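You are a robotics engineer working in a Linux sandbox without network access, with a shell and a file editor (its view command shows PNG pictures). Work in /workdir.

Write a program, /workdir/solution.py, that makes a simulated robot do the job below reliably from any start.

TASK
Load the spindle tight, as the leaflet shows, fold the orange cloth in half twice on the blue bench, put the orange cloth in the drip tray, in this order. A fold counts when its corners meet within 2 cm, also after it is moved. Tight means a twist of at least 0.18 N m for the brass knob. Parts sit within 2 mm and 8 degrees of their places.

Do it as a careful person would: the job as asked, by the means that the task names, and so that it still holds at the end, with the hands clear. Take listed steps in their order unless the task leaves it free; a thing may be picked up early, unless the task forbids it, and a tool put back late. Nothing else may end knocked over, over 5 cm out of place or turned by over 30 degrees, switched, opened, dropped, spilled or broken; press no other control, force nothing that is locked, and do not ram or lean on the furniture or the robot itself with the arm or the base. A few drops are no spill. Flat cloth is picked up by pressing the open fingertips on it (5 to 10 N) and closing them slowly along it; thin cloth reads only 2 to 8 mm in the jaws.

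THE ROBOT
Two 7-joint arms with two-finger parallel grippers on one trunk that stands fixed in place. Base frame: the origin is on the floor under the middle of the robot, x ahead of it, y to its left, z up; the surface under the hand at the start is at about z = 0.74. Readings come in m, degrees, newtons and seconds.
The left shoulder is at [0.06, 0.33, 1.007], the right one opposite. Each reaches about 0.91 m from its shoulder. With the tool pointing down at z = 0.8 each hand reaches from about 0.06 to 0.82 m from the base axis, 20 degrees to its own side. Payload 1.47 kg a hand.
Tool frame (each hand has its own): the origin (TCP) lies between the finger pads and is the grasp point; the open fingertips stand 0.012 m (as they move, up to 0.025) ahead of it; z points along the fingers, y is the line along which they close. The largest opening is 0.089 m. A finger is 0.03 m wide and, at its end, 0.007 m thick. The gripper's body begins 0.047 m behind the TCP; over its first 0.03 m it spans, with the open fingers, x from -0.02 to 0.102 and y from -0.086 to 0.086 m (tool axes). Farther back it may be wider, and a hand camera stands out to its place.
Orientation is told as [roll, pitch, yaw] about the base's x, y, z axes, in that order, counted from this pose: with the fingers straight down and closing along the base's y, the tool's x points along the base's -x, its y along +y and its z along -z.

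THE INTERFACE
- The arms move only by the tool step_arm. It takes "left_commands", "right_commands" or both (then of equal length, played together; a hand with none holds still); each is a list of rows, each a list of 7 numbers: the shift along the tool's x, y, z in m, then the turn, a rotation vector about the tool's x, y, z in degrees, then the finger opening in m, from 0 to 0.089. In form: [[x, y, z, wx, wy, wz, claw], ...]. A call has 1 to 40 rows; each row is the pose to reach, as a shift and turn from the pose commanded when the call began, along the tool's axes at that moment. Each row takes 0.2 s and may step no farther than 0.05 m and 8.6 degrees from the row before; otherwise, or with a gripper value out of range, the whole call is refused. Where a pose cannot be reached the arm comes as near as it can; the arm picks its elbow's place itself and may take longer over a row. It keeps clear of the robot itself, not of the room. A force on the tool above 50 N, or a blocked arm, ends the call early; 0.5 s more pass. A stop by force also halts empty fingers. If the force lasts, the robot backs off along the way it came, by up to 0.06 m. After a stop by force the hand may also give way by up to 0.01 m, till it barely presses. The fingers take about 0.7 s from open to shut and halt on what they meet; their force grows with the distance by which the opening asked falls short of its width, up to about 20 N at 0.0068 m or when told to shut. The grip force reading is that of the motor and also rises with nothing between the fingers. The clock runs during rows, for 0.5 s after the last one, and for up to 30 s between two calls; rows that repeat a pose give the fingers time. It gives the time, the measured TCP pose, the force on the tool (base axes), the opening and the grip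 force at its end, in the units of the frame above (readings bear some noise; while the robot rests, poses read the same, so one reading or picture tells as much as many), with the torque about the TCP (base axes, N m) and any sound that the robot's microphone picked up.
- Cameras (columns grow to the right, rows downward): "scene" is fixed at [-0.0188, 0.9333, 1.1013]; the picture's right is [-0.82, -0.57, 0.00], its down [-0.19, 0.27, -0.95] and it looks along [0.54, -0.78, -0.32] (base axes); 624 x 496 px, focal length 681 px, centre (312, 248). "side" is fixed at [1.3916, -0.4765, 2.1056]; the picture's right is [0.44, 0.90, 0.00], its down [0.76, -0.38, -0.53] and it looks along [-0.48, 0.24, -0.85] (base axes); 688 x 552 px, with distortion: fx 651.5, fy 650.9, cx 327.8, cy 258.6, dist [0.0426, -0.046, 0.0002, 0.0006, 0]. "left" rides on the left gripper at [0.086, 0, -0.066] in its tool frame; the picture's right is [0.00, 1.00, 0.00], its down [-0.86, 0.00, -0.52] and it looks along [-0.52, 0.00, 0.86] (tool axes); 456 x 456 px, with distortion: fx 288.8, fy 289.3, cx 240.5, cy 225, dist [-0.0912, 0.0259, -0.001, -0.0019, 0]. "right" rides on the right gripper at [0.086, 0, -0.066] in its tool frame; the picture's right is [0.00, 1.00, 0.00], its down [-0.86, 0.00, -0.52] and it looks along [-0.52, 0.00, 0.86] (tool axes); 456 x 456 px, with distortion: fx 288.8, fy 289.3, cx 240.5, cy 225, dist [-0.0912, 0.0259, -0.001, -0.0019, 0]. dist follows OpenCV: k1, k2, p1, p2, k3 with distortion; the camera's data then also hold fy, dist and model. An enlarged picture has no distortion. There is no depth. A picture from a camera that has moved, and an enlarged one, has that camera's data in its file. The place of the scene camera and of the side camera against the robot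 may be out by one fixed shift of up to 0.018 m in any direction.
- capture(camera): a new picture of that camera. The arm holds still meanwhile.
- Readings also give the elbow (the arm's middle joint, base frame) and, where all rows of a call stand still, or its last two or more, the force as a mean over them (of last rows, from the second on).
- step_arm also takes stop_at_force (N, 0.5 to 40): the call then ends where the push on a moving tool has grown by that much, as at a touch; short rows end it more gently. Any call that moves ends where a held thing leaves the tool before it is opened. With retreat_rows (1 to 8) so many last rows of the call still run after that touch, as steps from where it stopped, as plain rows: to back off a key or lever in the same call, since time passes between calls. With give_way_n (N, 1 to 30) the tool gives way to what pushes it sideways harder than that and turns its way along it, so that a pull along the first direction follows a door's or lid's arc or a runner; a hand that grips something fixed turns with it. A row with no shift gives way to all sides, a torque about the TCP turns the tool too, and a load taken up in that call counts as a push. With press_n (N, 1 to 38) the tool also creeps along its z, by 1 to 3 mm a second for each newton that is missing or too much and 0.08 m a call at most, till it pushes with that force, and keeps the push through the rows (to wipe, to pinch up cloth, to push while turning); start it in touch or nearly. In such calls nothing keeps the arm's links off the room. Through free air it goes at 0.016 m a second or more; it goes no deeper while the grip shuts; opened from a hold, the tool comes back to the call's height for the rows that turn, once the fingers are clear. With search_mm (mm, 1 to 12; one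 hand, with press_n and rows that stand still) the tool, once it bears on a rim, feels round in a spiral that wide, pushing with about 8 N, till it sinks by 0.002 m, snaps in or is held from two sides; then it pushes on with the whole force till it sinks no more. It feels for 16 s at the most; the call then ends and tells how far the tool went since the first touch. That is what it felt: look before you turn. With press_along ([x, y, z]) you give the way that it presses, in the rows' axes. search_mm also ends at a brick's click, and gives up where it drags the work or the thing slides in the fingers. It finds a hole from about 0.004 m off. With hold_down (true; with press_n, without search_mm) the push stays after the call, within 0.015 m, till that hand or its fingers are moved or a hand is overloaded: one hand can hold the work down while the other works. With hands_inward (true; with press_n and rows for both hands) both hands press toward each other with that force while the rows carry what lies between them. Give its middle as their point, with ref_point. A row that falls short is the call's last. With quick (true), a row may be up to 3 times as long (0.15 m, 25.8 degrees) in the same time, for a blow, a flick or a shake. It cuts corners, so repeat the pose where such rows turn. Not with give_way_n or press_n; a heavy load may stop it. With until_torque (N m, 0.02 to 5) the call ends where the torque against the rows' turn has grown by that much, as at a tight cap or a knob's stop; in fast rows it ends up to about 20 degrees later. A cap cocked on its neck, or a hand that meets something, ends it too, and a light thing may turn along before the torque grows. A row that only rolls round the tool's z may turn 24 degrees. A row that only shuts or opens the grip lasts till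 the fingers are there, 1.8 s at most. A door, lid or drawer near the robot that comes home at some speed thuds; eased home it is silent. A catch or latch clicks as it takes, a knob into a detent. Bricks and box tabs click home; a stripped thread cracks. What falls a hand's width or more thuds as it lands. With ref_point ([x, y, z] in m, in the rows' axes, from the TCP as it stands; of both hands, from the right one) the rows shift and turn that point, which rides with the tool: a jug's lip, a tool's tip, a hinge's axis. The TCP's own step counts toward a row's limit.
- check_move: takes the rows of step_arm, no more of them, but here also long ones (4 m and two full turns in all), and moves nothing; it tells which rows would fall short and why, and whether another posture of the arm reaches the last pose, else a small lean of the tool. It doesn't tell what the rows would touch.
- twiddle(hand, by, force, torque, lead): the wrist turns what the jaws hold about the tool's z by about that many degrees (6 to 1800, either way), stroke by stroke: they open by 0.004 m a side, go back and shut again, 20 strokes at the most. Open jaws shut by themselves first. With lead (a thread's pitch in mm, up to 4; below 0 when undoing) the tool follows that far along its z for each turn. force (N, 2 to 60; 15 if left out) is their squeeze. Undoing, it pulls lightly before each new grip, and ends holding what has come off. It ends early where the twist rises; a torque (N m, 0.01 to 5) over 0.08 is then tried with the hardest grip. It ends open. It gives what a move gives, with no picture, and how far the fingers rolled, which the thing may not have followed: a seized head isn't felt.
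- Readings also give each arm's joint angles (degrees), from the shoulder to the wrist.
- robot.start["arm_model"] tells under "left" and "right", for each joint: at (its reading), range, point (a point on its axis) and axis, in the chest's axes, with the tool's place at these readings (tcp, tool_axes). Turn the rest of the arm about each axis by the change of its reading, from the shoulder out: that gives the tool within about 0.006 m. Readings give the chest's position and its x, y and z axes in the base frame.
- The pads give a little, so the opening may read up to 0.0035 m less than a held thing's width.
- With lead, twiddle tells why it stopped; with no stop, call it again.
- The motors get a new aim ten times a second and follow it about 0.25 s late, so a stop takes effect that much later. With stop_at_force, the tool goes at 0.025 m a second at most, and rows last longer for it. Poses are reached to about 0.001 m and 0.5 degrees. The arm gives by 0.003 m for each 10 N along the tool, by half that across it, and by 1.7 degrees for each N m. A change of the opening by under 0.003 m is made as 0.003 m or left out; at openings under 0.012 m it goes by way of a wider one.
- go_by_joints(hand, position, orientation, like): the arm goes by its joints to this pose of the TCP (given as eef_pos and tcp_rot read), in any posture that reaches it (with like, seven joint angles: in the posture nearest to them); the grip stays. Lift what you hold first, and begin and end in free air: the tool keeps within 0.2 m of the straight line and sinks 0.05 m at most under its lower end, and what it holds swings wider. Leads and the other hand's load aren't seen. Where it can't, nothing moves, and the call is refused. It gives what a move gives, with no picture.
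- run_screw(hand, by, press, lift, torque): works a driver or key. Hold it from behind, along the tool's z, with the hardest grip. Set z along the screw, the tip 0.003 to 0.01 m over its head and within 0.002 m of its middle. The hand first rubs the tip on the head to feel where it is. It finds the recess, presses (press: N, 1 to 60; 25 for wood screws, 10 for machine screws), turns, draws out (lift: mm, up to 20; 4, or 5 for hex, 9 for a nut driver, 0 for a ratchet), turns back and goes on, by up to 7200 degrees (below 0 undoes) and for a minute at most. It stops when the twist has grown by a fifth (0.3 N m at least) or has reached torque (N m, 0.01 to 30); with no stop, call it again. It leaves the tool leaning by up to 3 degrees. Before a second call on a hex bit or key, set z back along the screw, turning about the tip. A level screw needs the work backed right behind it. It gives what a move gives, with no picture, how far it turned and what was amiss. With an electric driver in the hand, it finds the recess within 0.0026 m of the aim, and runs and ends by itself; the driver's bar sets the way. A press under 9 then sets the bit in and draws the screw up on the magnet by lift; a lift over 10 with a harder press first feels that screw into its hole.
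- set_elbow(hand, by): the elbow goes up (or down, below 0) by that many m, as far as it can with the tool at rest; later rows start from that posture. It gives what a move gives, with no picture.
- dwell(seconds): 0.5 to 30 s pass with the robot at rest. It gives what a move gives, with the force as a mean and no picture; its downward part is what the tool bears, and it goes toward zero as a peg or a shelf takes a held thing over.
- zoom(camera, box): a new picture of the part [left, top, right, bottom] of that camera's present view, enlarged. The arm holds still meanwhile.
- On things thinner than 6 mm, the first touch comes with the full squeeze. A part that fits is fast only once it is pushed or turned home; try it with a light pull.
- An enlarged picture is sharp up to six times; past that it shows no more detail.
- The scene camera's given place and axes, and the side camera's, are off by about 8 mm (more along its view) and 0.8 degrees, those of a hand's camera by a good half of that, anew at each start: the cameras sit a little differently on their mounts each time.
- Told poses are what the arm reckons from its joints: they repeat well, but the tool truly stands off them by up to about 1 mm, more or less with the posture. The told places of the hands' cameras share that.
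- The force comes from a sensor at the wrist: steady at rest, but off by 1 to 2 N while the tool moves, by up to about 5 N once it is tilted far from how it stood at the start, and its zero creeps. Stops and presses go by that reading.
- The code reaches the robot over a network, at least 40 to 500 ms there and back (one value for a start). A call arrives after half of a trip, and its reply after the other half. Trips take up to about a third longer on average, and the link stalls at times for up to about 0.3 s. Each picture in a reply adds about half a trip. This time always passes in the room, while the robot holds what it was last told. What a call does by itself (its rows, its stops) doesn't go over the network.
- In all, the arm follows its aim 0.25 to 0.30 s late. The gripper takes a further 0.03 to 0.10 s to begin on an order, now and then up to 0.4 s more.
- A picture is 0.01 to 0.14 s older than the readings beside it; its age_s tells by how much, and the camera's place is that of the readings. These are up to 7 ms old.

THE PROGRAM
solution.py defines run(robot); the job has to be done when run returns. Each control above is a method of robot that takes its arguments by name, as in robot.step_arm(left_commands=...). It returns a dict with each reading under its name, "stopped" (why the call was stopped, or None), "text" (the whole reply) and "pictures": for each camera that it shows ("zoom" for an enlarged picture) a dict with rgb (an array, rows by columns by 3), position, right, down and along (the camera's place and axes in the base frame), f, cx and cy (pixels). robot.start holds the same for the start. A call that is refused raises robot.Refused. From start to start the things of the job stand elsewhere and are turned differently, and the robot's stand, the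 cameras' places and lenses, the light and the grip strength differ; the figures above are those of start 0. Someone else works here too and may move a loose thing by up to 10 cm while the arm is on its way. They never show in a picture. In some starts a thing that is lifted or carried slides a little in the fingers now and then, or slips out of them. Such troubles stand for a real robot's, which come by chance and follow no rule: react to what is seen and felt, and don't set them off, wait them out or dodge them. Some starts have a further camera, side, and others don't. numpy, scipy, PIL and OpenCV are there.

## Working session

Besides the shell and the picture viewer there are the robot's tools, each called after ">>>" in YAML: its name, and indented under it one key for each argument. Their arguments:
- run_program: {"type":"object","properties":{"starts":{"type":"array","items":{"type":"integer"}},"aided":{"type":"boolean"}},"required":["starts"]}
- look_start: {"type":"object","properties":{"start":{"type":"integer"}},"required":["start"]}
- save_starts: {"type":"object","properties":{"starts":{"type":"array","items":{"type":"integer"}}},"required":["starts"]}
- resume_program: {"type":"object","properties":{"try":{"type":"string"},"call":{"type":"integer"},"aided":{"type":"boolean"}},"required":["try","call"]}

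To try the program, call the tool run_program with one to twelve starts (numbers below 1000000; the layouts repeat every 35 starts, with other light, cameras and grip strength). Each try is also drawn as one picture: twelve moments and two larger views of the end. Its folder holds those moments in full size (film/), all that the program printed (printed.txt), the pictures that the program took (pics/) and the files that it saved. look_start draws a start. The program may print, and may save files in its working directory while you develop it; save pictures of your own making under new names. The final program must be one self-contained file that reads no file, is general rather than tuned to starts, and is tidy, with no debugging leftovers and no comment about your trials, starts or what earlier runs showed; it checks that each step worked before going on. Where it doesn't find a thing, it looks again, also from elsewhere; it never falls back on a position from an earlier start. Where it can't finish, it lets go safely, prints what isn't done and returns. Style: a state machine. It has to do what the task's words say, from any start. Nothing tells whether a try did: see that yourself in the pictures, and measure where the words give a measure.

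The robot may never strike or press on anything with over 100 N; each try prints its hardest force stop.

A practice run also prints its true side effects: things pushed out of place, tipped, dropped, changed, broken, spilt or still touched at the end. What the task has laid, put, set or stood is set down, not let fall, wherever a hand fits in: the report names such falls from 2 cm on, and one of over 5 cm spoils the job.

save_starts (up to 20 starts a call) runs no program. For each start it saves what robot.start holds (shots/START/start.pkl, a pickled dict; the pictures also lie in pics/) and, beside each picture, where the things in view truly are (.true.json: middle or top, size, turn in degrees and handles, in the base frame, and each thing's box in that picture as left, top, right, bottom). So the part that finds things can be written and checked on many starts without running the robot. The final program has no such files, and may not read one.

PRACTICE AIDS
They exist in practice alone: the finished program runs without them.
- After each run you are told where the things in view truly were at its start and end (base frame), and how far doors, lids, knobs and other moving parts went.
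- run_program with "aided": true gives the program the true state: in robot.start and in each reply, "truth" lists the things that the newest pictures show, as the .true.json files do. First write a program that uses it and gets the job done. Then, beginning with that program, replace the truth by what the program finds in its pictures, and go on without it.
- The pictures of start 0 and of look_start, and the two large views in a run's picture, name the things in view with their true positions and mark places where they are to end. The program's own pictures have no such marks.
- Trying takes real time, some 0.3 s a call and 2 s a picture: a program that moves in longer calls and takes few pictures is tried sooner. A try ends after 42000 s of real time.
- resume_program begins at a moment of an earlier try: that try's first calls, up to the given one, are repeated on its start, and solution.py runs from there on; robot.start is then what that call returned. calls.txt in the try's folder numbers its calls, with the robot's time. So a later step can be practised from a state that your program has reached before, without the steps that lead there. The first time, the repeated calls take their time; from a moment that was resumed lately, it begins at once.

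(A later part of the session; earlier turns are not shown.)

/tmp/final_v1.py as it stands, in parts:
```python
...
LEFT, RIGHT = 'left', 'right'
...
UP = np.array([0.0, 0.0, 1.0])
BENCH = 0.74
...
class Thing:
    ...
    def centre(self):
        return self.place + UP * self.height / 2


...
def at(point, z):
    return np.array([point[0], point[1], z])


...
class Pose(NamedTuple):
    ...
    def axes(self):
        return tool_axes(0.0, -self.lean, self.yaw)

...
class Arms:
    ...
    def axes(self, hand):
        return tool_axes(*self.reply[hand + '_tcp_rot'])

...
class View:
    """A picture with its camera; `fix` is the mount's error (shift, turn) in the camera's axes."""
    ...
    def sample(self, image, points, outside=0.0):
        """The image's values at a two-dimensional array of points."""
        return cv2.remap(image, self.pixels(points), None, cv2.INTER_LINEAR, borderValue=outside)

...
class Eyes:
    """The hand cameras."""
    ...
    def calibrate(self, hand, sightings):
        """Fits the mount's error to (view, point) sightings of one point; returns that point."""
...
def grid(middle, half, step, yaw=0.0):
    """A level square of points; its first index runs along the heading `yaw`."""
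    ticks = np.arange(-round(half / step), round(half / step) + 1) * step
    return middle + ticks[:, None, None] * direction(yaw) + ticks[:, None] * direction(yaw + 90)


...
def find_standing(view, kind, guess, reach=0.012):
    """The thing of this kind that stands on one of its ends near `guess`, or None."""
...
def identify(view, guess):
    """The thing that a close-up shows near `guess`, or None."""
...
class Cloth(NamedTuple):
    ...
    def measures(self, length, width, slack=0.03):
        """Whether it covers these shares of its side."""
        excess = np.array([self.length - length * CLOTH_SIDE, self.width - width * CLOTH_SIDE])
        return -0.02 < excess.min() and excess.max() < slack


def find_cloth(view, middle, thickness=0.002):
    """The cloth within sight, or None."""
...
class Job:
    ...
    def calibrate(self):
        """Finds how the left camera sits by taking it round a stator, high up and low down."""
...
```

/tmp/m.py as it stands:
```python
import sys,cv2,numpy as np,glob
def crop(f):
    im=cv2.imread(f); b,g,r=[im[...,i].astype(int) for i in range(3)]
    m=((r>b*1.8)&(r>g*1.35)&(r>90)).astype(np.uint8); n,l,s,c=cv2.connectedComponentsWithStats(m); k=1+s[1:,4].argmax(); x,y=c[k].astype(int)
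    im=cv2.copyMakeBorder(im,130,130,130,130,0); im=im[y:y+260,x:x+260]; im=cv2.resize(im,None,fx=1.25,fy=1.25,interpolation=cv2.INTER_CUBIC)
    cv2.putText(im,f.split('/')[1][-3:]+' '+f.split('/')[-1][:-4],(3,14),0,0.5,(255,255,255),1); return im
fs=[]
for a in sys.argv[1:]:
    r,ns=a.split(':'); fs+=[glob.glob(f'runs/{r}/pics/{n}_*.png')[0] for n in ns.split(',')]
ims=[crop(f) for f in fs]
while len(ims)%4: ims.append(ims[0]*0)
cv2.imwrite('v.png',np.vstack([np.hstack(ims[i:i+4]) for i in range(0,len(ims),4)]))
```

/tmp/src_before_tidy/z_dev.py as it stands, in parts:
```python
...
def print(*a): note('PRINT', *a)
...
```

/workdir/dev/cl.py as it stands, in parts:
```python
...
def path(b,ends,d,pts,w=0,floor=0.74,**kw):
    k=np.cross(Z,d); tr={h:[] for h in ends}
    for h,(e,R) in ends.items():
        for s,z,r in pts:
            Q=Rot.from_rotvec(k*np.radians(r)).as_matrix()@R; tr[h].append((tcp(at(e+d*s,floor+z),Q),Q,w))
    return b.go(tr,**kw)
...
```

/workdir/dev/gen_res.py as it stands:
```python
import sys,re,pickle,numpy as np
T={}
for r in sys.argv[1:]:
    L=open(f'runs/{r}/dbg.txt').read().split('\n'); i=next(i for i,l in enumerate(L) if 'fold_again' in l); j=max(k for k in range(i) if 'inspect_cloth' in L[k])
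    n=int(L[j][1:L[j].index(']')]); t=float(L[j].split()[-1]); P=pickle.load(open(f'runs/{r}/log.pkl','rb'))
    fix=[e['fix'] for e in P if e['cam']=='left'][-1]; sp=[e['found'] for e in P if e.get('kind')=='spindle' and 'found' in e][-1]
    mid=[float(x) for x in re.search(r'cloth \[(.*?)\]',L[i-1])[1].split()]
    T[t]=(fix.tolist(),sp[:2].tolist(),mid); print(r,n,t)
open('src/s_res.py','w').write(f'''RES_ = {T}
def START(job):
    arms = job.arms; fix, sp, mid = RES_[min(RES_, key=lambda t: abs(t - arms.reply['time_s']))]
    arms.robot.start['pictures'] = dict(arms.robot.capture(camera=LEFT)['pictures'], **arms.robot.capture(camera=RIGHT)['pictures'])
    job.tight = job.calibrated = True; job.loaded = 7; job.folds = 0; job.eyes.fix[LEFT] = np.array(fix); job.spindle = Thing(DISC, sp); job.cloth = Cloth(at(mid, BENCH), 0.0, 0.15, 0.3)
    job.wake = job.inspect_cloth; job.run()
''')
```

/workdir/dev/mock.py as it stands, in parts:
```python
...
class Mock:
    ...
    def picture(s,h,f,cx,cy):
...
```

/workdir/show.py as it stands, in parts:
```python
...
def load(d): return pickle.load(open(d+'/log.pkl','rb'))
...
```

View /workdir/v.png

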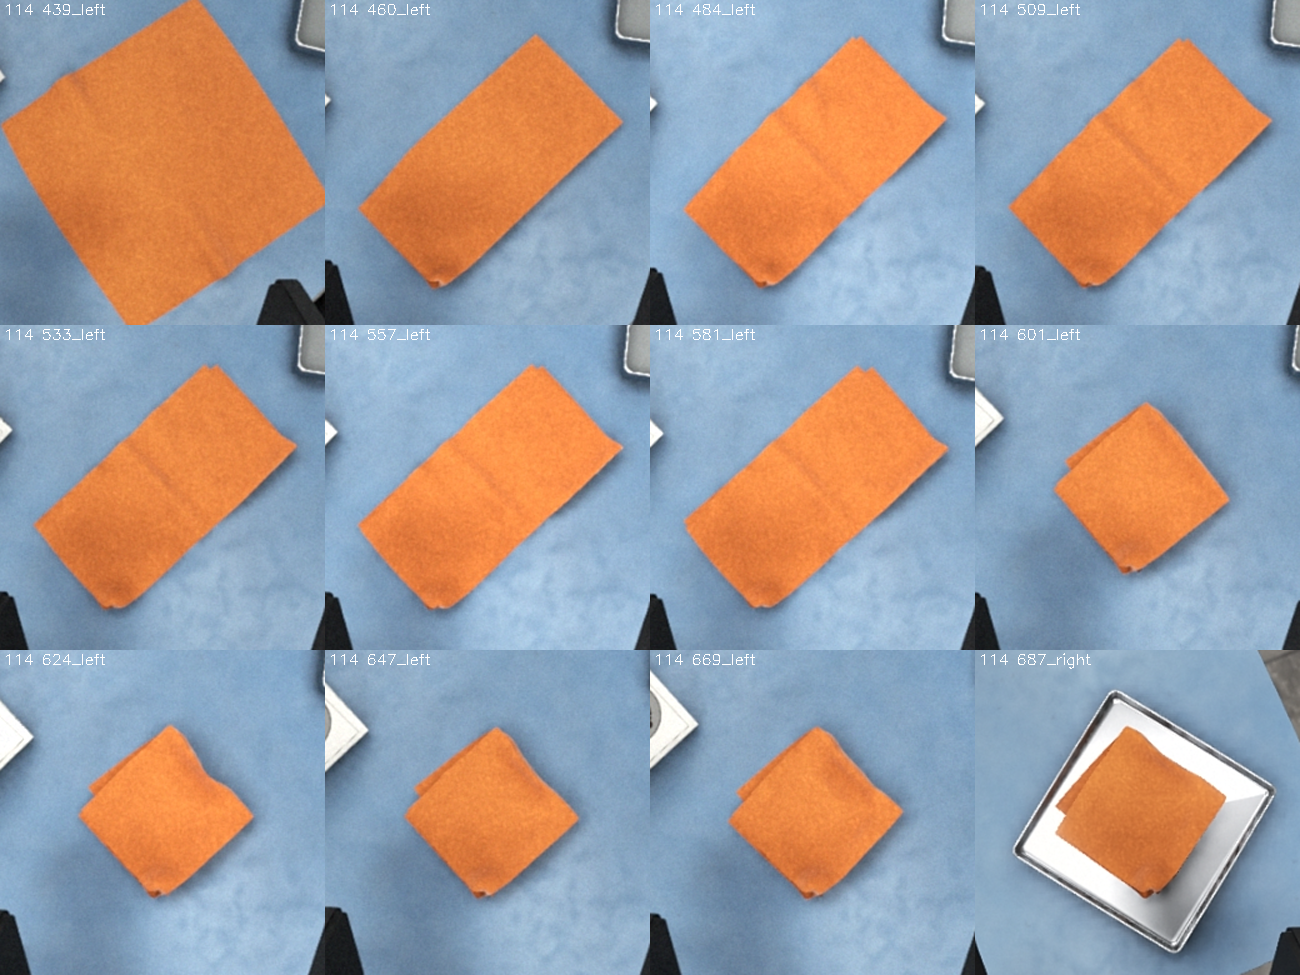

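```bash
cd /workdir && cat src/s_cal.py src/s_pinch.py src/s_pinch2.py src/s_pinch3.py; ls runs | cut -d_ -f1 | uniq -c | awk '{printf "%s:%s ",$2,$1}'; echo; for r in 062 055 056 057 058 059 060 061; do echo == $r; ./lf $r 2>/dev/null | cut -c1-330; done
```

```text
def START(job):
    state = job.wake
    while state.__name__ != 'fetch': state = state()
    job.loaded = 0; job.tight = True
    job.inspect_cloth(); job.travel(LEFT, job.park(LEFT)); job.see_tray()
def true_strip(job):
    r = job.arms.call('capture', camera='scene'); T = [t for t in r['truth'] if t['name'] == 'orange cloth']
    if not T: T = [t for t in job.eyes.look(RIGHT).picture['truth'] if t['name'] == 'orange cloth']
    return np.array(T[0]['own_corners'])
def START(job):
    arms = job.arms; job.wake(); job.tight = True; job.loaded = 7; G = globals()
    C = np.array([t for t in arms.robot.start['truth'] if t['name'] == 'orange cloth'][0]['own_corners'])
    yaw = (heading(C[2] + C[3] - C[0] - C[1]) + 45) % 90 - 45
    job.cloth = Cloth(at(C.mean(0), BENCH), yaw, 0.298, 0.294); k0 = int(round(abs(C.mean(0)[0]) * 4000))
    G['cloth_has_moved'] = lambda *a: False; look = job.eyes.look; job.eyes.look = lambda h: None; job.views = [None]
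    job.fold_once(); job.eyes.look = look
    G['FAR'], G['PRESS'] = [(0.005, 9), (0.010, 9), (0.016, 9), (0.010, 6)][k0 % 4]; note('SET', FAR, PRESS)
    for k in range(3):
        job.eyes.look = look; C = true_strip(job); job.eyes.look = lambda h: None
        a, b = C[np.argsort(C[:, 1])[[0, 1]]].mean(0), C[np.argsort(C[:, 1])[[2, 3]]].mean(0); yaw = heading(b - a) - 90
        job.cloth = Cloth(at(C.mean(0), BENCH) - direction(yaw) * 0.070, yaw, 0.15, 0.299)
        try: job.fold_again(); break
        except Trouble as t: note(t); job.free_hands()
    job.eyes.look = look; job.folds = 2
    if job.inspect_cloth().__name__ == 'stow': job.stow(); job.inspect_tray()
def true_strip(job):
    r = job.arms.call('capture', camera='scene'); T = [t for t in r['truth'] if t['name'] == 'orange cloth']
    if not T: T = [t for t in job.arms.call('capture', camera='right')['truth'] if t['name'] == 'orange cloth']
    return np.array(T[0]['own_corners'])
def START(job):
    arms = job.arms; job.wake(); job.tight = True; job.loaded = 7; G = globals()
    C = np.array([t for t in arms.robot.start['truth'] if t['name'] == 'orange cloth'][0]['own_corners'])
    yaw = (heading(C[2] + C[3] - C[0] - C[1]) + 45) % 90 - 45
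    job.cloth = c = Cloth(at(C.mean(0), BENCH), yaw, 0.298, 0.294); k0 = int(arms.robot.start['pictures']['left']['rgb'].sum())
    def across(view, p, yaw):
        m = (C[0] + C[3]) / 2 if (p - c.middle) @ c.left > 0 else (C[1] + C[2]) / 2
        return p + c.ahead * ((m - p) @ c.ahead + 0.0015), 0.295
    G['cloth_has_moved'] = lambda *a: False; G['cloth_across'] = across; job.eyes.look = lambda h: None; job.views = [None]
    job.fold_once()
    S = [(.010, .04), (.016, .03), (.022, .04), (.010, .054), (.016, .04), (.010, .03), (0.03, 0.04), (.016, .054)]
    for k in range(8):
        inset, w = S[(k + k0) % 8]; C = true_strip(job)
        a, b = C[np.argsort(C[:, 1])[[0, 1]]].mean(0), C[np.argsort(C[:, 1])[[2, 3]]].mean(0); yaw = heading(b - a) - 90
        edge = at(C.mean(0), BENCH) + direction(yaw) * 0.006 + direction(yaw + 90) * 0.002
        P = {RIGHT: arms.wound(RIGHT, Pose.tips(edge - direction(yaw) * inset, yaw + 180, 0.0, w))}
        job.travel(LEFT, job.park(LEFT)) if k == 0 else None
        job.travel(RIGHT, P[RIGHT]) if k == 0 else None
        arms.settle(RIGHT, P[RIGHT].moved(UP * 0.012))
        arms.play({h: [arms.aim[h]] for h in P}, hold=6, press_n=9); z = arms.point(RIGHT)[2]
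        if arms.play({h: [arms.aim[h].opened(0.0)] for h in P}, ramp=12, hold=2, press_n=9): arms.play({h: [arms.aim[h].opened(0.0)] for h in P}, hold=2)
        note('R', mm(inset), mm(w), mm(arms.width(RIGHT)), mm(z - BENCH - finger_reach(w)), mm((C[2] + C[3] - C[0] - C[1]) @ direction(yaw) / 2))
        arms.play({h: [arms.aim[h].opened(w)] for h in P}, ramp=8, hold=2, press_n=9)
        arms.take_reading(RIGHT); arms.go(RIGHT, arms.aim[RIGHT].moved(UP * 0.04))
def true_strip(job):
    r = job.arms.call('capture', camera='scene'); T = [t for t in r['truth'] if t['name'] == 'orange cloth']
    if not T: T = [t for t in job.arms.call('capture', camera='right')['truth'] if t['name'] == 'orange cloth']
    return np.array(T[0]['own_corners'])
def START(job):
    arms = job.arms; job.wake(); job.tight = True; job.loaded = 7; G = globals()
    C = np.array([t for t in arms.robot.start['truth'] if t['name'] == 'orange cloth'][0]['own_corners'])
    yaw = (heading(C[2] + C[3] - C[0] - C[1]) + 45) % 90 - 45
    job.cloth = c = Cloth(at(C.mean(0), BENCH), yaw, 0.298, 0.294); k0 = int(arms.robot.start['pictures']['left']['rgb'].sum())
    def across(view, p, yaw):
        m = (C[0] + C[3]) / 2 if (p - c.middle) @ c.left > 0 else (C[1] + C[2]) / 2
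        return p + c.ahead * ((m - p) @ c.ahead + 0.0015), 0.295
    look = job.eyes.look; G['cloth_has_moved'] = lambda *a: False; G['cloth_across'] = across; job.eyes.look = lambda h: None; job.views = [None]
    job.fold_once(); pinch = job.pinch
    for k in range(4):
        C = true_strip(job)
        a, b = C[np.argsort(C[:, 1])[[0, 1]]].mean(0), C[np.argsort(C[:, 1])[[2, 3]]].mean(0); yaw = heading(b - a) - 90
        job.cloth = Cloth(at(C.mean(0), BENCH) - direction(yaw) * 0.069, yaw, 0.15, 0.299)
        def p2(poses, press, least):
            far = list(poses)[1]; poses[far] = poses[far].opened(0.04 if k < 3 else 0.056); pinch(poses, press, (0, 0))
            v = look(far); tag(v, 'under', pose=tuple(poses[far]), w=arms.width(far))
            if k < 3:
                arms.play({h: [arms.aim[h].moved(-UP * 0.014)] for h in poses}, step=0.01)
                arms.play({h: [arms.aim[h]] for h in poses}, hold=4, press_n=press)
                arms.play({h: [arms.aim[h].opened(p.width)] for h, p in poses.items()}, ramp=8, hold=2, press_n=press)
                raise Trouble('again')
            arms.play({h: [arms.aim[h].moved(UP * 0.02)] for h in poses}, step=0.018, hold=1); tag(look(far), 'under2')
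        job.pinch = p2
        try: job.fold_again(); break
        except Trouble as t: note(t); job.free_hands()
    job.pinch = pinch; job.eyes.look = look; job.folds = 2
    if job.inspect_cloth().__name__ == 'stow': job.stow(); job.inspect_tray()
003:1 004:1 005:1 006:1 007:1 008:1 009:1 010:1 011:4 012:3 013:4 014:4 015:1 016:4 017:4 018:4 019:4 020:6 021:12 022:8 023:1 024:10 025:8 026:1 027:1 028:1 029:1 030:2 031:6 032:8 033:3 034:6 035:6 036:6 037:12 038:12 039:6 040:6 041:6 042:4 043:1 044:1 045:1 046:1 047:1 048:1 049:1 050:12 051:6 052:6 053:1 054:1 055:12 056:12 057:1 058:1 059:1 060:1 061:1 062:12 063:12 
== 062
062_start70 [.35,.59]  (69,75 62,73 71,59 69,70) far 17 [.53]  (78,80 73,81 80,72 78,76) far 11 
062_start72 [.37,.47]  (71,74 67,71 72,60 68,70) far 14 [.59]  (75,78 72,77 77,67 72,73) far 11 
062_start73 [.4,.56]  (73,72 67,68 70,61 70,69) far 11 [.52]  (70,70 66,69 68,64 67,67) far 7 
062_start78 [.36,.52]  (74,74 68,70 70,62 70,73) far 13 [.6]  (76,76 71,75 74,67 72,74) far 10 
062_start79 [.36,.58]  (72,75 66,72 68,63 69,71) far 13 [.5]  (71,70 68,70 69,63 68,67) far 8 
062_start80 [.39,.57]  (72,75 68,71 69,63 69,72) far 12 [.57]  (77,80 75,78 77,71 75,76) far 10 
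062_start81 [.4,.56]  (74,72 69,69 71,61 72,70) far 12 [.56]  (67,71 64,71 65,65 63,69) far 7 
062_start82 [.41,.55]  (73,75 68,72 70,63 71,71) far 12 [.64]  (77,70 74,69 76,62 74,66) far 9 
062_start83 [.49,.59]  (70,74 65,72 71,60 68,70) far 13 [.49]  (70,75 66,74 71,65 67,70) far 11 
062_start84 [.53,.53]  (75,73 69,70 71,61 71,69) far 13 [.48]  (71,79 67,79 70,72 67,75) far 8 
062_start86 [.35,.64]  (69,75 62,72 68,60 68,71) far 15 [.51]  (76,78 72,77 77,68 75,74) far 10 
062_start87 [.36,.56]  (71,72 66,70 67,62 69,69) far 12 [.53]  (72,77 69,76 70,69 69,74) far 9 
== 055
055_start52 [.54,.51]  (75,75 70,72 71,63 73,71) far 13 [.48]  (68,71 64,71 66,62 65,67) far 10 
055_start53 [.36,.53]  (76,71 70,68 72,59 73,68) far 13 [.59]  (75,81 71,80 74,72 71,77) far 10 
055_start54 [.36,.56]  (71,76 65,73 67,65 68,72) far 12 [.53]  (77,76 72,76 75,70 74,73) far 7 
055_start55 [.35,.55]  (73,73 67,70 71,60 71,69) far 13 [.65]  (74,71 70,71 73,63 72,68) far 9 
055_start57 [.37,.54]  (75,73 68,69 70,63 71,70) far 12 [.54]  (75,71 71,70 73,65 73,68) far 7 
055_start58 [.41,.53]  (72,74 66,70 67,62 69,70) far 13 [.53]  (68,77 64,76 65,69 65,72) far 9 
055_start59 [.41,.56]  (73,71 68,68 71,59 71,68) far 13 [.56]  (68,73 64,72 67,66 64,69) far 8 
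055_start61 [.37,.33]  (67,80 62,77 73,57 69,68) far 24 [.44]  (72,72 70,71 77,61 72,64) far 13 
055_start64 [.48,.55]  (71,74 68,72 71,62 69,70) far 13 [.48]  (71,76 69,76 72,67 67,72) far 9 
055_start66 [.32,.55]  (72,74 67,71 72,58 69,71) far 17 [.6]  (76,71 74,71 78,61 73,67) far 11 
055_start67 
055_start68 [.36,.6]  (73,73 67,71 71,57 70,69) far 16 [.6]  (72,69 70,70 73,59 70,64) far 12 
== 056
056_start69 [.47,.53]  (71,76 62,75 67,68 74,70) far 13 [.47]  (79,68 72,70 75,62 79,64) far 9 
056_start71 [.36,.48]  (70,74 62,74 67,64 76,63) far 18 [.43]  (70,71 64,72 67,65 71,65) far 11 
056_start74 [.4,.43]  (67,77 61,73 67,62 79,56) far 25 [.43]  (68,71 64,71 68,64 77,55) far 21 
056_start75 [.36,.52]  (71,77 65,74 71,61 69,72) far 17 [.68]  (72,74 70,74 73,65 70,70) far 9 
056_start76 [.39,.73]  (66,79 60,77 63,68 85,49) far 38 [.36]  (67,76 62,76 66,67 85,45) far 39 [.31]  (66,76 61,76 65,67 84,44) far 39 [.36]  (67,76 63,76 66,68 82,43) far 39 [.36]  (68,76 63,77 67,68 83,43) far 39 [.39]  (59,77 57,77 59,73 74,44) far 37 
056_start77 [.53,.49]  (65,79 61,74 64,67 82,49) far 35 [0.0109]  (64,80 61,75 63,68 81,50) far 34 [.88]  (57,85 55,84 56,79 79,48) far 42 Not done: the cloth is not folded twice. 
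056_start85 [.35,.46]  (66,78 61,74 62,67 77,58) far 22 [.35]  (67,77 63,73 64,66 77,58) far 22 [.38]  (66,78 62,75 64,68 77,59) far 21 [.49]  (72,74 68,72 69,65 77,61) far 15 
056_start90 [.4,.48]  (67,78 65,74 67,66 76,58) far 22 [.44]  (68,81 66,80 68,74 77,56) far 27 
056_start93 [.39,0.0109] [.51,0.0113] [.35,0.0117] [.35,0.0109] [.35,0.0113] [.47,0.0113] [.43,0.0121] [.47,.39]  (59,83 68,74 74,61 72,58) far 28 [.31]  (60,79 69,75 75,64 73,54) far 28 [.43]  (56,79 66,76 69,72 68,54) far 28 
056_start96 [.41,.84]  (72,74 63,74 68,64 75,64) far 16 [.53]  (72,71 65,71 69,63 73,64) far 11 
056_start97 [.36,0.0112] [.56,0.0112] [.36,0.0104] [.4,0.0108] [.36,0.0112] [.36,0.0115] [.36,0.0108] [.4,.56]  (67,77 62,78 58,71 80,48) far 35 [.36]  (65,78 60,79 56,71 78,50) far 34 [.36]  (68,75 64,76 61,69 80,46) far 34 [.32]  (64,79 60,80 58,73 77,49) far 35 [.36]  (70,75 66,76 64,69 77,42) far 36 [.32]  (70,76 66,76 63,70
056_start98 [.4,.53]  (68,77 64,75 67,64 77,58) far 22 [.2]  (69,76 66,75 69,64 82,43) far 35 [.53]  (69,83 67,81 69,73 82,49) far 36 
== 057
057_start61 [.37,.37] [.41,.41]  (71,76 68,71 71,62 68,71) far 14 [.48]  (76,67 74,64 76,61 72,63) far 7 
== 058
058_start1 [.36,.23] [.48,.23] [.36,.48]  (64,78 59,72 79,47 61,74) far 34 [.48]  (65,73 61,72 79,54 63,68) far 25 
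== 059
059_start1 [.32,.4]  (72,74 70,69 74,59 65,72) far 17 [.48]  (72,70 72,69 76,61 66,67) far 13 
== 060
060_start1 [.4,.36] [.36,.52]  (70,76 67,71 72,59 68,70) far 17 [.56]  (71,71 70,70 74,61 68,67) far 11 
== 061
061_start1 [.32,.29] [.36,.36] [.36,.81]  (42,94 39,85 80,54 76,56) far 56 [.2]  (41,95 39,86 80,56 76,57) far 54 [.2]  (43,94 41,85 81,53 78,55) far 56 [.2]  (40,96 38,87 79,57 75,57) far 55 [.23]  (42,94 40,85 81,55 77,54) far 55 [.2]  (41,95 39,86 80,56 76,55) far 55 [.2]  (42,94 39,85 80,55 77,55) far 55 [.2]  (44,93 41,85 8
```

```bash
cd /workdir && python3 /tmp/m.py 063_start105:258,281,306,331,356,377,395 063_start138:314,336,361,385,408
```

```text
(no output)
```

View /workdir/v.png

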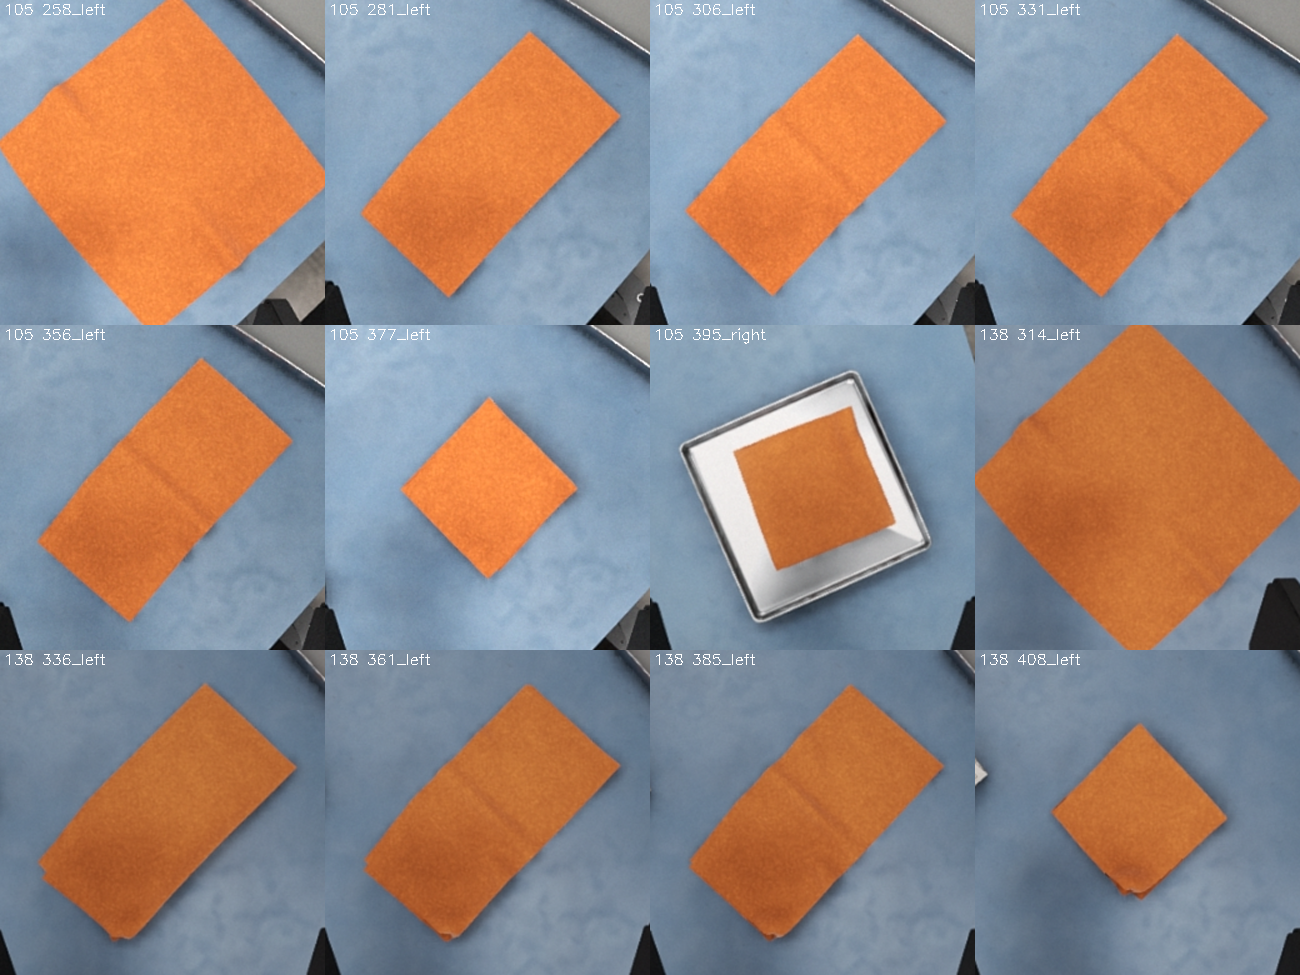

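```bash
cd /workdir && cat runs/063_start114/pics/460_left.json | head -c 900; echo; ls runs/063_start114/pics | grep png | head -40 | tr '\n' ' '; for s in 105 114 138; do echo; echo == $s; grep -n 'capture\|zoom' runs/063_start$s/calls.txt | head -28 | cut -d: -f2 | awk '{printf "%s%s ",$1,substr($4,1,1)}'; echo; grep 'capture' runs/063_start$s/calls.txt | tail -34 | awk '{printf "%s@%s ",$1,$2}'; done; cat dev/gen_res.py | head -1; cat src/s_lie.py | head -5
```

```text
{"position": [0.4264, -0.0929, 1.1713], "right": [-0.7551, -0.6556, 0.0014], "down": [-0.6556, 0.7551, -0.0026], "along": [0.0007, -0.0029, -1.0], "f": 288.8, "cx": 240.5, "cy": 225.0, "fy": 289.3, "dist": [-0.0912, 0.0259, -0.001, -0.0019, 0], "model": "radial", "age_s": 0.117}
000_left.png 000_right.png 000_scene.png 000_side.png 005_left.png 006_zoom.png 008_zoom.png 009_zoom.png 010_zoom.png 011_zoom.png 014_left.png 015_zoom.png 016_zoom.png 017_zoom.png 021_zoom.png 025_zoom.png 029_zoom.png 033_zoom.png 036_zoom.png 041_zoom.png 045_zoom.png 048_left.png 049_zoom.png 050_zoom.png 051_zoom.png 052_zoom.png 053_zoom.png 054_zoom.png 057_left.png 058_zoom.png 059_zoom.png 062_zoom.png 065_zoom.png 075_zoom.png 083_zoom.png 086_zoom.png 089_zoom.png 100_zoom.png 107_zoom.png 109_zoom.png 
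== 105
4c 5z 6z 7z 8z 9z 10z 11z 13c 14z 17z 20z 23z 26z 29z 32z 35z 37c 38z 39z 40z 41z 42z 43z 44z 46c 47z 49z 
4@9.8 13@15.7 37@57.4 46@63.1 220@446.3 225@456.2 228@459.5 241@498.6 246@509.7 249@512.7 264@551.0 269@562.7 272@566.5 287@619.7 292@630.8 295@633.8 310@680.5 315@691.6 318@694.9 330@728.2 333@734.5 337@740.9 347@763.2 
== 114
4c 5z 6z 7z 8z 9z 11c 12z 13z 14z 17z 20z 23z 26z 29z 32z 35z 37c 38z 39z 40z 41z 42z 43z 45c 46z 47z 49z 
389@799.6 394@811.5 397@815.2 409@857.4 414@869.7 417@873.5 432@911.1 437@924.2 440@928.0 455@986.5 460@1000.6 463@1004.4 478@1048.5 483@1060.9 486@1064.7 501@1101.5 506@1115.3 509@1119.0 524@1157.7 529@1170.8 532@1174.6 544@1210.9 547@1219.2 551@1226.8 566@1259.0 569@1266.6 573@1274.0 588@1305.4 591@1312.1 595@1319.3 610@1350.6 613@1358.2 617@1365.5 627@1391.5 
== 138
4c 5z 6z 7z 8z 10c 11z 12z 13z 14z 17z 20z 23z 26z 29z 32z 35z 37c 38z 39z 40z 41z 43c 44z 45z 46z 47z 49z 
4@10.6 10@15.4 37@60.7 43@65.2 82@116.0 87@120.3 150@209.2 153@212.6 274@535.5 279@545.5 282@548.6 294@595.2 299@608.0 302@611.9 317@651.6 322@663.6 325@666.7 340@710.6 345@722.6 348@725.7 361@760.2 364@766.5 368@772.9 378@795.5 import sys,re,pickle,numpy as np
FIX_ = [-0.002299934664649778, 0.002779699669819126, 0.0011038729349827378, -0.0005515346292707634, -0.008236379077191436, 0.002746177946089451]
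def drive(job, state, until):
    for _ in range(40):
        if state in until or state is None or job.setbacks > 5: return state
        try: state = state()
```

```bash
cd /workdir && cat > dev/gen_res2.py <<'EOF'
"""gen_res2 RUN...: resume hook for runs of the final build (calibration rebuilt from the saved pictures)."""
import sys,glob,json,os,numpy as np,cv2
G={'__name__':'s'}; exec(open('/tmp/final_v1.py').read(),G); globals().update({k:v for k,v in G.items() if not k.startswith('__')})
def pic(f):
    p=json.load(open(f[:-4]+'.json')); p['rgb']=cv2.imread(f)[...,::-1].copy(); return p
def ground(v,z):
    h,w=v.picture['rgb'].shape[:2]; r=v.axes@[*((np.array([w/2,h/2])-v.middle)/v.focal),1]; return at(v.centre+r*(z-v.centre[2])/r[2],BENCH)
T={}
for r in sys.argv[1:]:
    calls=[l.split() for l in open(f'runs/{r}/calls.txt') if l[0].isdigit()]
    shots=[c for c in calls if c[3] in('capture','zoom')]; files=[f for f in sorted(glob.glob(f'runs/{r}/pics/*.png')) if '/000_' not in f]
    assert len(shots)==len(files),(len(shots),len(files)); n=[int(c[0]) for c in shots]
    i=next(i for i in range(1,len(n)) if all(n[k]-n[k-1]==3 and shots[k][3]=='zoom' for k in range(i,i+5))); j=i
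    while n[j]-n[j-1] in(3,4) and shots[j][3]=='zoom': j+=1
    best=None; kind=identify(View(pic(files[i]),np.zeros(6)),ground(View(pic(files[i]),np.zeros(6)),BENCH+.01)).kind
    S=[]
    for f in files[i:j]:
        v=View(pic(f),np.zeros(6)); t=find_standing(v,kind,ground(v,BENCH+.01),0.025); S.append((v,t.place+UP*kind.height))
    e=Eyes(None); e.calibrate(LEFT,S); fix=e.fix[LEFT]
    z=max(k for k in range(len(n)) if shots[k][3]=='zoom'); v=View(pic(files[z]),fix); sp=ground(v,BENCH+.004)
    for k in range(z+1,len(n)):
        v=View(pic(files[k]),fix)
        if 'left' in files[k] and v.centre[2]>1.1:
            c=find_cloth(v,at(v.centre,BENCH),0.004)
            if c and c.measures(.5,1): break
    call=calls[n[k]-2]; assert int(call[0])==n[k]-1
    T[float(call[1])]=(fix.tolist(),sp[:2].tolist(),c.middle[:2].tolist()); print(r,call,kind.name,j-i,np.round(fix*1000,1),sp.round(3),np.round(c.middle,3),np.round(c[1:],3))
old={}
if os.path.exists('src/s_res.py'): exec(open('src/s_res.py').readline(),old)
s=open('src/s_res.py').read().split('\n',1)[1]; open('src/s_res.py','w').write(f'RES_ = {dict(old["RES_"],**{})|T}\n'+s)
EOF
python3 dev/gen_res2.py 063_start105 063_start114 063_start138 && ./bld a_core b_view c_vision d_job z_dev s_res
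```

```text
063_start105 ['240', '498.4', 's', 'step_arm'] small stator 7 [ 1.   0.   3.6 -6.8 -2.6 -0.8] [0.56  0.131 0.74 ] [ 0.468 -0.137  0.74 ] [-2.944  0.15   0.298]
063_start114 ['408', '857.0', 's', 'step_arm'] medium stator 7 [ -2.1   5.    4.6   1.5  -9.1 -10.7] [0.564 0.216 0.74 ] [ 0.458 -0.126  0.74 ] [-5.194  0.149  0.298]
063_start138 ['293', '595.1', 's', 'step_arm'] small stator 7 [2.8 2.7 7.1 1.8 3.1 1.1] [0.538 0.352 0.74 ] [ 0.462 -0.075  0.74 ] [0.    0.147 0.294]
```

>>> resume_program:
  try: "063_start114"
  call: 408
  aided: true

```text
start 114: the program ran to its end; ended at 1315 s after 179 calls; force stops 0; side effects: none; picture: runs/064_start114/film.png
truly, at the start (base frame, m): dipping spindle middle [0.57, 0.218, 0.795], turned 51.0 degrees; white spacer middle [0.45, 0.308, 0.747], turned -107.0 degrees; large stator middle [0.606, 0.063, 0.75], turned 178.0 degrees; white spacer middle [0.272, 0.135, 0.747], turned 5.0 degrees; medium stator middle [0.525, 0.111, 0.748], turned -61.0 degrees; white spacer middle [0.394, 0.151, 0.747], turned -33.0 degrees; small stator middle [0.293, 0.409, 0.747], turned -172.0 degrees; brass knob middle [0.436, 0.223, 0.751], turned -91.0 degrees; orange cloth middle [0.445, -0.127, 0.741], its own corners [[0.322, 0.04, 0.741], [0.275, -0.245, 0.741], [0.568, -0.294, 0.741], [0.612, -0.014, 0.741]], 100% lying open; blue bench top [0.55, -0.1, 0.74], turned -90.0 degrees; drip tray top [0.415, -0.487, 0.744], turned -55.0 degrees; leaflet middle [0.756, 0.149, 0.873], turned -93.0 degrees; drip tray middle [0.415, -0.487, 0.75], turned -55.0 degrees
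truly, at the end (base frame, m): dipping spindle middle [0.57, 0.22, 0.795], turned 51.0 degrees; white spacer middle [0.571, 0.22, 0.755], turned -143.0 degrees; large stator middle [0.57, 0.22, 0.772], turned 172.0 degrees; white spacer middle [0.571, 0.22, 0.82], turned 82.0 degrees; medium stator middle [0.57, 0.219, 0.804], turned -63.0 degrees; white spacer middle [0.57, 0.219, 0.789], turned -40.0 degrees; small stator middle [0.57, 0.22, 0.834], turned -90.0 degrees; brass knob middle [0.57, 0.22, 0.853], turned 23.0 degrees; orange cloth middle [0.431, -0.485, 0.749], its own corners [[0.453, -0.386, 0.748], [0.455, -0.39, 0.746], [0.467, -0.399, 0.745], [0.456, -0.393, 0.75]], 26% lying open; blue bench top [0.55, -0.1, 0.74], turned -90.0 degrees; drip tray top [0.415, -0.487, 0.744], turned -55.0 degrees; drip tray middle [0.415, -0.487, 0.75], turned -55.0 degrees
```

>>> resume_program:
  try: "063_start105"
  call: 240
  aided: true

```text
start 105: the program ran to its end; ended at 587 s after 41 calls; force stops 0; side effects: none; picture: runs/065_start105/film.png
truly, at the start (base frame, m): dipping spindle middle [0.558, 0.13, 0.795], turned -176.0 degrees; white spacer middle [0.641, 0.12, 0.747], turned -160.0 degrees; large stator middle [0.415, 0.253, 0.75], turned 59.0 degrees; white spacer middle [0.626, 0.206, 0.747], turned 55.0 degrees; medium stator middle [0.47, 0.134, 0.748], turned 82.0 degrees; white spacer middle [0.566, 0.404, 0.747], turned -103.0 degrees; small stator middle [0.426, 0.331, 0.747], turned -12.0 degrees; brass knob middle [0.355, 0.401, 0.751], turned -77.0 degrees; orange cloth middle [0.455, -0.135, 0.741], its own corners [[0.314, 0.017, 0.741], [0.299, -0.271, 0.741], [0.596, -0.287, 0.741],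 [0.608, -0.004, 0.741]], 100% lying open; blue bench top [0.6, -0.1, 0.74], turned -90.0 degrees; drip tray top [0.495, -0.453, 0.744], turned -82.0 degrees; leaflet middle [0.816, 0.261, 0.873], turned -89.0 degrees; drip tray middle [0.495, -0.453, 0.75], turned -82.0 degrees
truly, at the end (base frame, m): dipping spindle middle [0.561, 0.133, 0.795], turned -177.0 degrees; white spacer middle [0.561, 0.134, 0.755], turned -161.0 degrees; large stator middle [0.561, 0.133, 0.772], turned 60.0 degrees; white spacer middle [0.561, 0.133, 0.789], turned 57.0 degrees; medium stator middle [0.561, 0.133, 0.804], turned 84.0 degrees; white spacer middle [0.561, 0.133, 0.82], turned -92.0 degrees; small stator middle [0.561, 0.133, 0.834], turned -12.0 degrees; brass knob middle [0.561, 0.133, 0.853], turned 83.0 degrees; orange cloth middle [0.502, -0.459, 0.747], its own corners [[0.56, -0.376, 0.748], [0.556, -0.378, 0.746], [0.561, -0.385, 0.745], [0.558, -0.38, 0.75]], 26% lying open; blue bench top [0.6, -0.1, 0.74], turned -90.0 degrees; drip tray top [0.495, -0.453, 0.744], turned -82.0 degrees; drip tray middle [0.495, -0.453, 0.75], turned -82.0 degrees
```

>>> resume_program:
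  try: "063_start138"
  call: 293
  aided: true

```text
start 138: the program ran to its end; ended at 1335 s after 356 calls; force stops 0; side effects: none; picture: runs/066_start138/film.png
truly, at the start (base frame, m): dipping spindle middle [0.535, 0.353, 0.795], turned 107.0 degrees; white spacer middle [0.4, 0.38, 0.747], turned 149.0 degrees; large stator middle [0.541, 0.251, 0.75], turned 124.0 degrees; white spacer middle [0.259, 0.32, 0.747], turned -22.0 degrees; medium stator middle [0.312, 0.308, 0.748], turned -92.0 degrees; white spacer middle [0.563, 0.179, 0.747], turned -107.0 degrees; small stator middle [0.31, 0.148, 0.747], turned 67.0 degrees; brass knob middle [0.372, 0.29, 0.751], turned 34.0 degrees; orange cloth middle [0.443, -0.077, 0.741], its own corners [[0.295, 0.068, 0.741], [0.293, -0.22, 0.741], [0.591, -0.222, 0.741], [0.59, 0.061, 0.741]], 98% lying open; blue bench top [0.55, -0.05, 0.74], turned -90.0 degrees; drip tray top [0.387, -0.427, 0.744], turned -94.0 degrees; leaflet middle [0.731, 0.254, 0.873], turned -93.0 degrees; drip tray middle [0.387, -0.427, 0.75], turned -94.0 degrees
truly, at the end (base frame, m): dipping spindle middle [0.535, 0.355, 0.795], turned 107.0 degrees; white spacer middle [0.535, 0.355, 0.755], turned 134.0 degrees; large stator middle [0.535, 0.355, 0.772], turned -134.0 degrees; white spacer middle [0.535, 0.355, 0.82], turned -20.0 degrees; medium stator middle [0.535, 0.355, 0.804], turned 9.0 degrees; white spacer middle [0.535, 0.355, 0.789], turned -102.0 degrees; small stator middle [0.535, 0.354, 0.834], turned 75.0 degrees; brass knob middle [0.535, 0.355, 0.853], turned 12.0 degrees; orange cloth middle [0.492, 0.126, 0.745], its own corners [[0.556, 0.206, 0.742], [0.555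, 0.205, 0.741], [0.572, 0.183, 0.741], [0.57, 0.165, 0.747]], 27% lying open; blue bench top [0.55, -0.05, 0.74], turned -90.0 degrees; drip tray top [0.387, -0.427, 0.744], turned -94.0 degrees; drip tray middle [0.387, -0.427, 0.75], turned -94.0 degrees
```

```bash
cd /workdir; for r in 064 065 066; do echo == $r; grep -v '^\[' runs/${r}_*/dbg.txt | grep -v 'all the layers\|^plan\|^tray' | cut -c1-170; done
```

```text
== 064
cloth [ 0.458 -0.126] yaw -5 size [149.3, 298.9] own [[67, 152], [73, -145], [73, -146], [66, 147]] near 5 far 298
pinch [0.0039, 0.0031]
cloth [ 0.461 -0.125] yaw -5 size [148.5, 293.3] own [[68, 152], [72, -145], [73, -144], [67, 145]] near 7 far 297
pinch [0.0039, 0.0023]
cloth [ 0.462 -0.124] yaw -5 size [149.0, 292.2] own [[69, 150], [71, -147], [74, -140], [69, 143]] near 7 far 296
pinch [0.0044, 0.0023]
cloth [ 0.466 -0.124] yaw -5 size [148.7, 292.3] own [[71, 148], [69, -146], [74, -138], [71, 141]] near 10 far 294
pinch [0.0039, 0.0029]
cloth [ 0.47  -0.123] yaw -5 size [148.6, 291.0] own [[71, 147], [70, -145], [75, -140], [70, 140]] near 8 far 292
pinch [0.0036, 0.0029]
cloth [ 0.472 -0.124] yaw -5 size [148.8, 293.2] own [[73, 147], [68, -147], [75, -138], [68, 146]] near 11 far 294
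pinch [0.0057, 0.0029]
cloth [ 0.476 -0.125] yaw -2 size [149.2, 289.7] own [[75, 143], [70, -141], [75, -135], [70, 142]] near 8 far 284
pinch [0.0039, 0.0031]
cloth [ 0.476 -0.104] yaw -4 size [150.3, 155.0] own [[68, 78], [66, 71], [73, 57], [70, 71]] near 15 far 22
pinch [0.0057]
cloth [ 0.432 -0.483] yaw 29 size [149.0, 151.3] own [[66, 75], [66, 70], [72, 57], [65, 67]] near 13 far 19
in tray 0.0914
PRINT The spindle is loaded tight and the folded cloth lies in the drip tray.
seats [] spot errs [0.0, 0.0] time 1314.3 pics 27
== 065
cloth [ 0.468 -0.137] yaw -3 size [150.4, 298.6] own [[69, 153], [70, -146], [71, -145], [70, 146]] near 7 far 298
pinch [0.0032, 0.0052]
cloth [ 0.469 -0.113] yaw -2 size [150.1, 151.9] own [[72, 75], [68, 72], [71, 61], [70, 72]] near 11 far 14
pinch [0.0055]
cloth [ 0.504 -0.461] yaw 9 size [149.8, 149.2] own [[68, 75], [64, 74], [68, 66], [66, 71]] near 8 far 10
in tray 0.0824
PRINT The spindle is loaded tight and the folded cloth lies in the drip tray.
seats [] spot errs [0.0, 0.0] time 587.1 pics 9
== 066
cloth [ 0.462 -0.075] yaw 0 size [148.5, 295.5] own [[50, 156], [72, -142], [74, -146], [67, 146]] near 20 far 303
pinch [0.004, 0.0027]
cloth [ 0.465 -0.069] yaw 2 size [150.3, 288.3] own [[60, 151], [70, -146], [73, -143], [68, 139]] near 15 far 298
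  ! 38 stopped in row 11 (right hand): the held thing left the tool; the commanded pose is now the measured one
pinch [0.0036, 0.0023]
cloth [ 0.468 -0.067] yaw 3 size [148.5, 292.0] own [[65, 150], [70, -148], [74, -142], [69, 141]] near 10 far 298
pinch [0.004, 0.0023]
cloth [ 0.469 -0.064] yaw 4 size [148.2, 291.4] own [[66, 150], [71, -147], [75, -140], [71, 136]] near 15 far 297
pinch [0.004, 0.0027]
cloth [ 0.472 -0.065] yaw 3 size [149.3, 287.1] own [[74, 142], [68, -144], [76, -136], [76, 130]] near 13 far 286
pinch [0.0036, 0.0036]
cloth [ 0.476 -0.049] yaw 0 size [150.0, 160.5] own [[59, 83], [58, 79], [75, 59], [72, 63]] near 8 far 29
pinch [0.0021]
cloth [ 0.476 -0.034] yaw -2 size [147.6, 156.6] own [[59, 84], [58, 81], [77, 62], [73, 61]] near 7 far 29
pinch [0.0021]
cloth [ 0.476 -0.02 ] yaw -2 size [147.6, 156.1] own [[59, 83], [59, 80], [77, 60], [72, 61]] near 8 far 29
pinch [0.0021]
cloth [ 0.477 -0.003] yaw -2 size [147.3, 156.8] own [[60, 82], [59, 80], [77, 60], [73, 60]] near 7 far 28
pinch [0.0021]
cloth [0.478 0.014] yaw -4 size [147.0, 155.8] own [[59, 83], [59, 80], [76, 61], [72, 60]] near 7 far 27
pinch [0.0023]
cloth [0.481 0.033] yaw -6 size [147.0, 156.6] own [[60, 83], [59, 81], [77, 61], [73, 59]] near 7 far 28
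pinch [0.0021]
cloth [0.484 0.052] yaw -7 size [146.9, 156.8] own [[60, 84], [59, 82], [77, 62], [72, 59]] near 8 far 28
pinch [0.0023]
cloth [0.487 0.07 ] yaw -9 size [147.3, 156.6] own [[60, 84], [60, 82], [77, 61], [73, 58]] near 8 far 30
pinch [0.0023]
cloth [0.49  0.086] yaw -10 size [146.5, 156.6] own [[60, 84], [60, 82], [77, 62], [76, 45]] near 18 far 42
pinch [0.0023]
cloth [0.493 0.1  ] yaw -7 size [146.5, 155.4] own [[60, 84], [59, 82], [77, 62], [76, 43]] near 19 far 44
pinch [0.0092]
cloth [0.493 0.114] yaw -4 size [146.9, 155.0] own [[60, 82], [60, 81], [78, 61], [76, 43]] near 19 far 43
pinch [0.0101]
PRINT Not done: the cloth is not in the drip tray.
seats [] spot errs [0.0, 0.0] time 1334.7 pics 50
```

```bash
cd /workdir && cat > /tmp/strips.py <<'EOF'
import sys,glob,json,pickle,numpy as np,cv2
G={'__name__':'s'}; exec(open('/tmp/final_v1.py').read(),G); globals().update({k:v for k,v in G.items() if not k.startswith('__')})
def pic(f):
    p=json.load(open(f[:-4]+'.json')); p['rgb']=cv2.imread(f)[...,::-1].copy(); return p
ims=[]
for d in [d for a in sys.argv[1:] for d in sorted(glob.glob(f'runs/{a}*'))]:
    fs=sorted(glob.glob(d+'/pics/*.png')); fs=[f for f in fs if '.true' not in f and 'mark' not in f]; z=max(i for i,f in enumerate(fs) if 'zoom' in f)
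    for f in fs[z+1:]:
        if 'left' not in f: continue
        v=View(pic(f),np.zeros(6))
        if v.centre[2]<1.1: continue
        c=find_cloth(v,at(v.centre,BENCH),0.004)
        if c and c.measures(.5,1):
            P=grid(c.middle+UP*.004,0.17,0.0008,c.yaw)[100:-100][::-1,::-1]; im=v.sample(v.picture['rgb'],P)[...,::-1].astype(float)
            r=im[...,2]; med=np.median(r[40:-40,40:-40]); im=np.clip((r/med-1)*500+140,0,255).astype(np.uint8)
            cv2.putText(im,d[5:],(3,12),0,0.45,255,1); ims.append(im); break
while len(ims)%3: ims.append(ims[0]*0)
cv2.imwrite('v.png',np.vstack([np.hstack(ims[i:i+3]) for i in range(0,len(ims),3)]))
EOF
python3 /tmp/strips.py 063 055_start61 055_start66 062_start72
```

```text
(no output)
```

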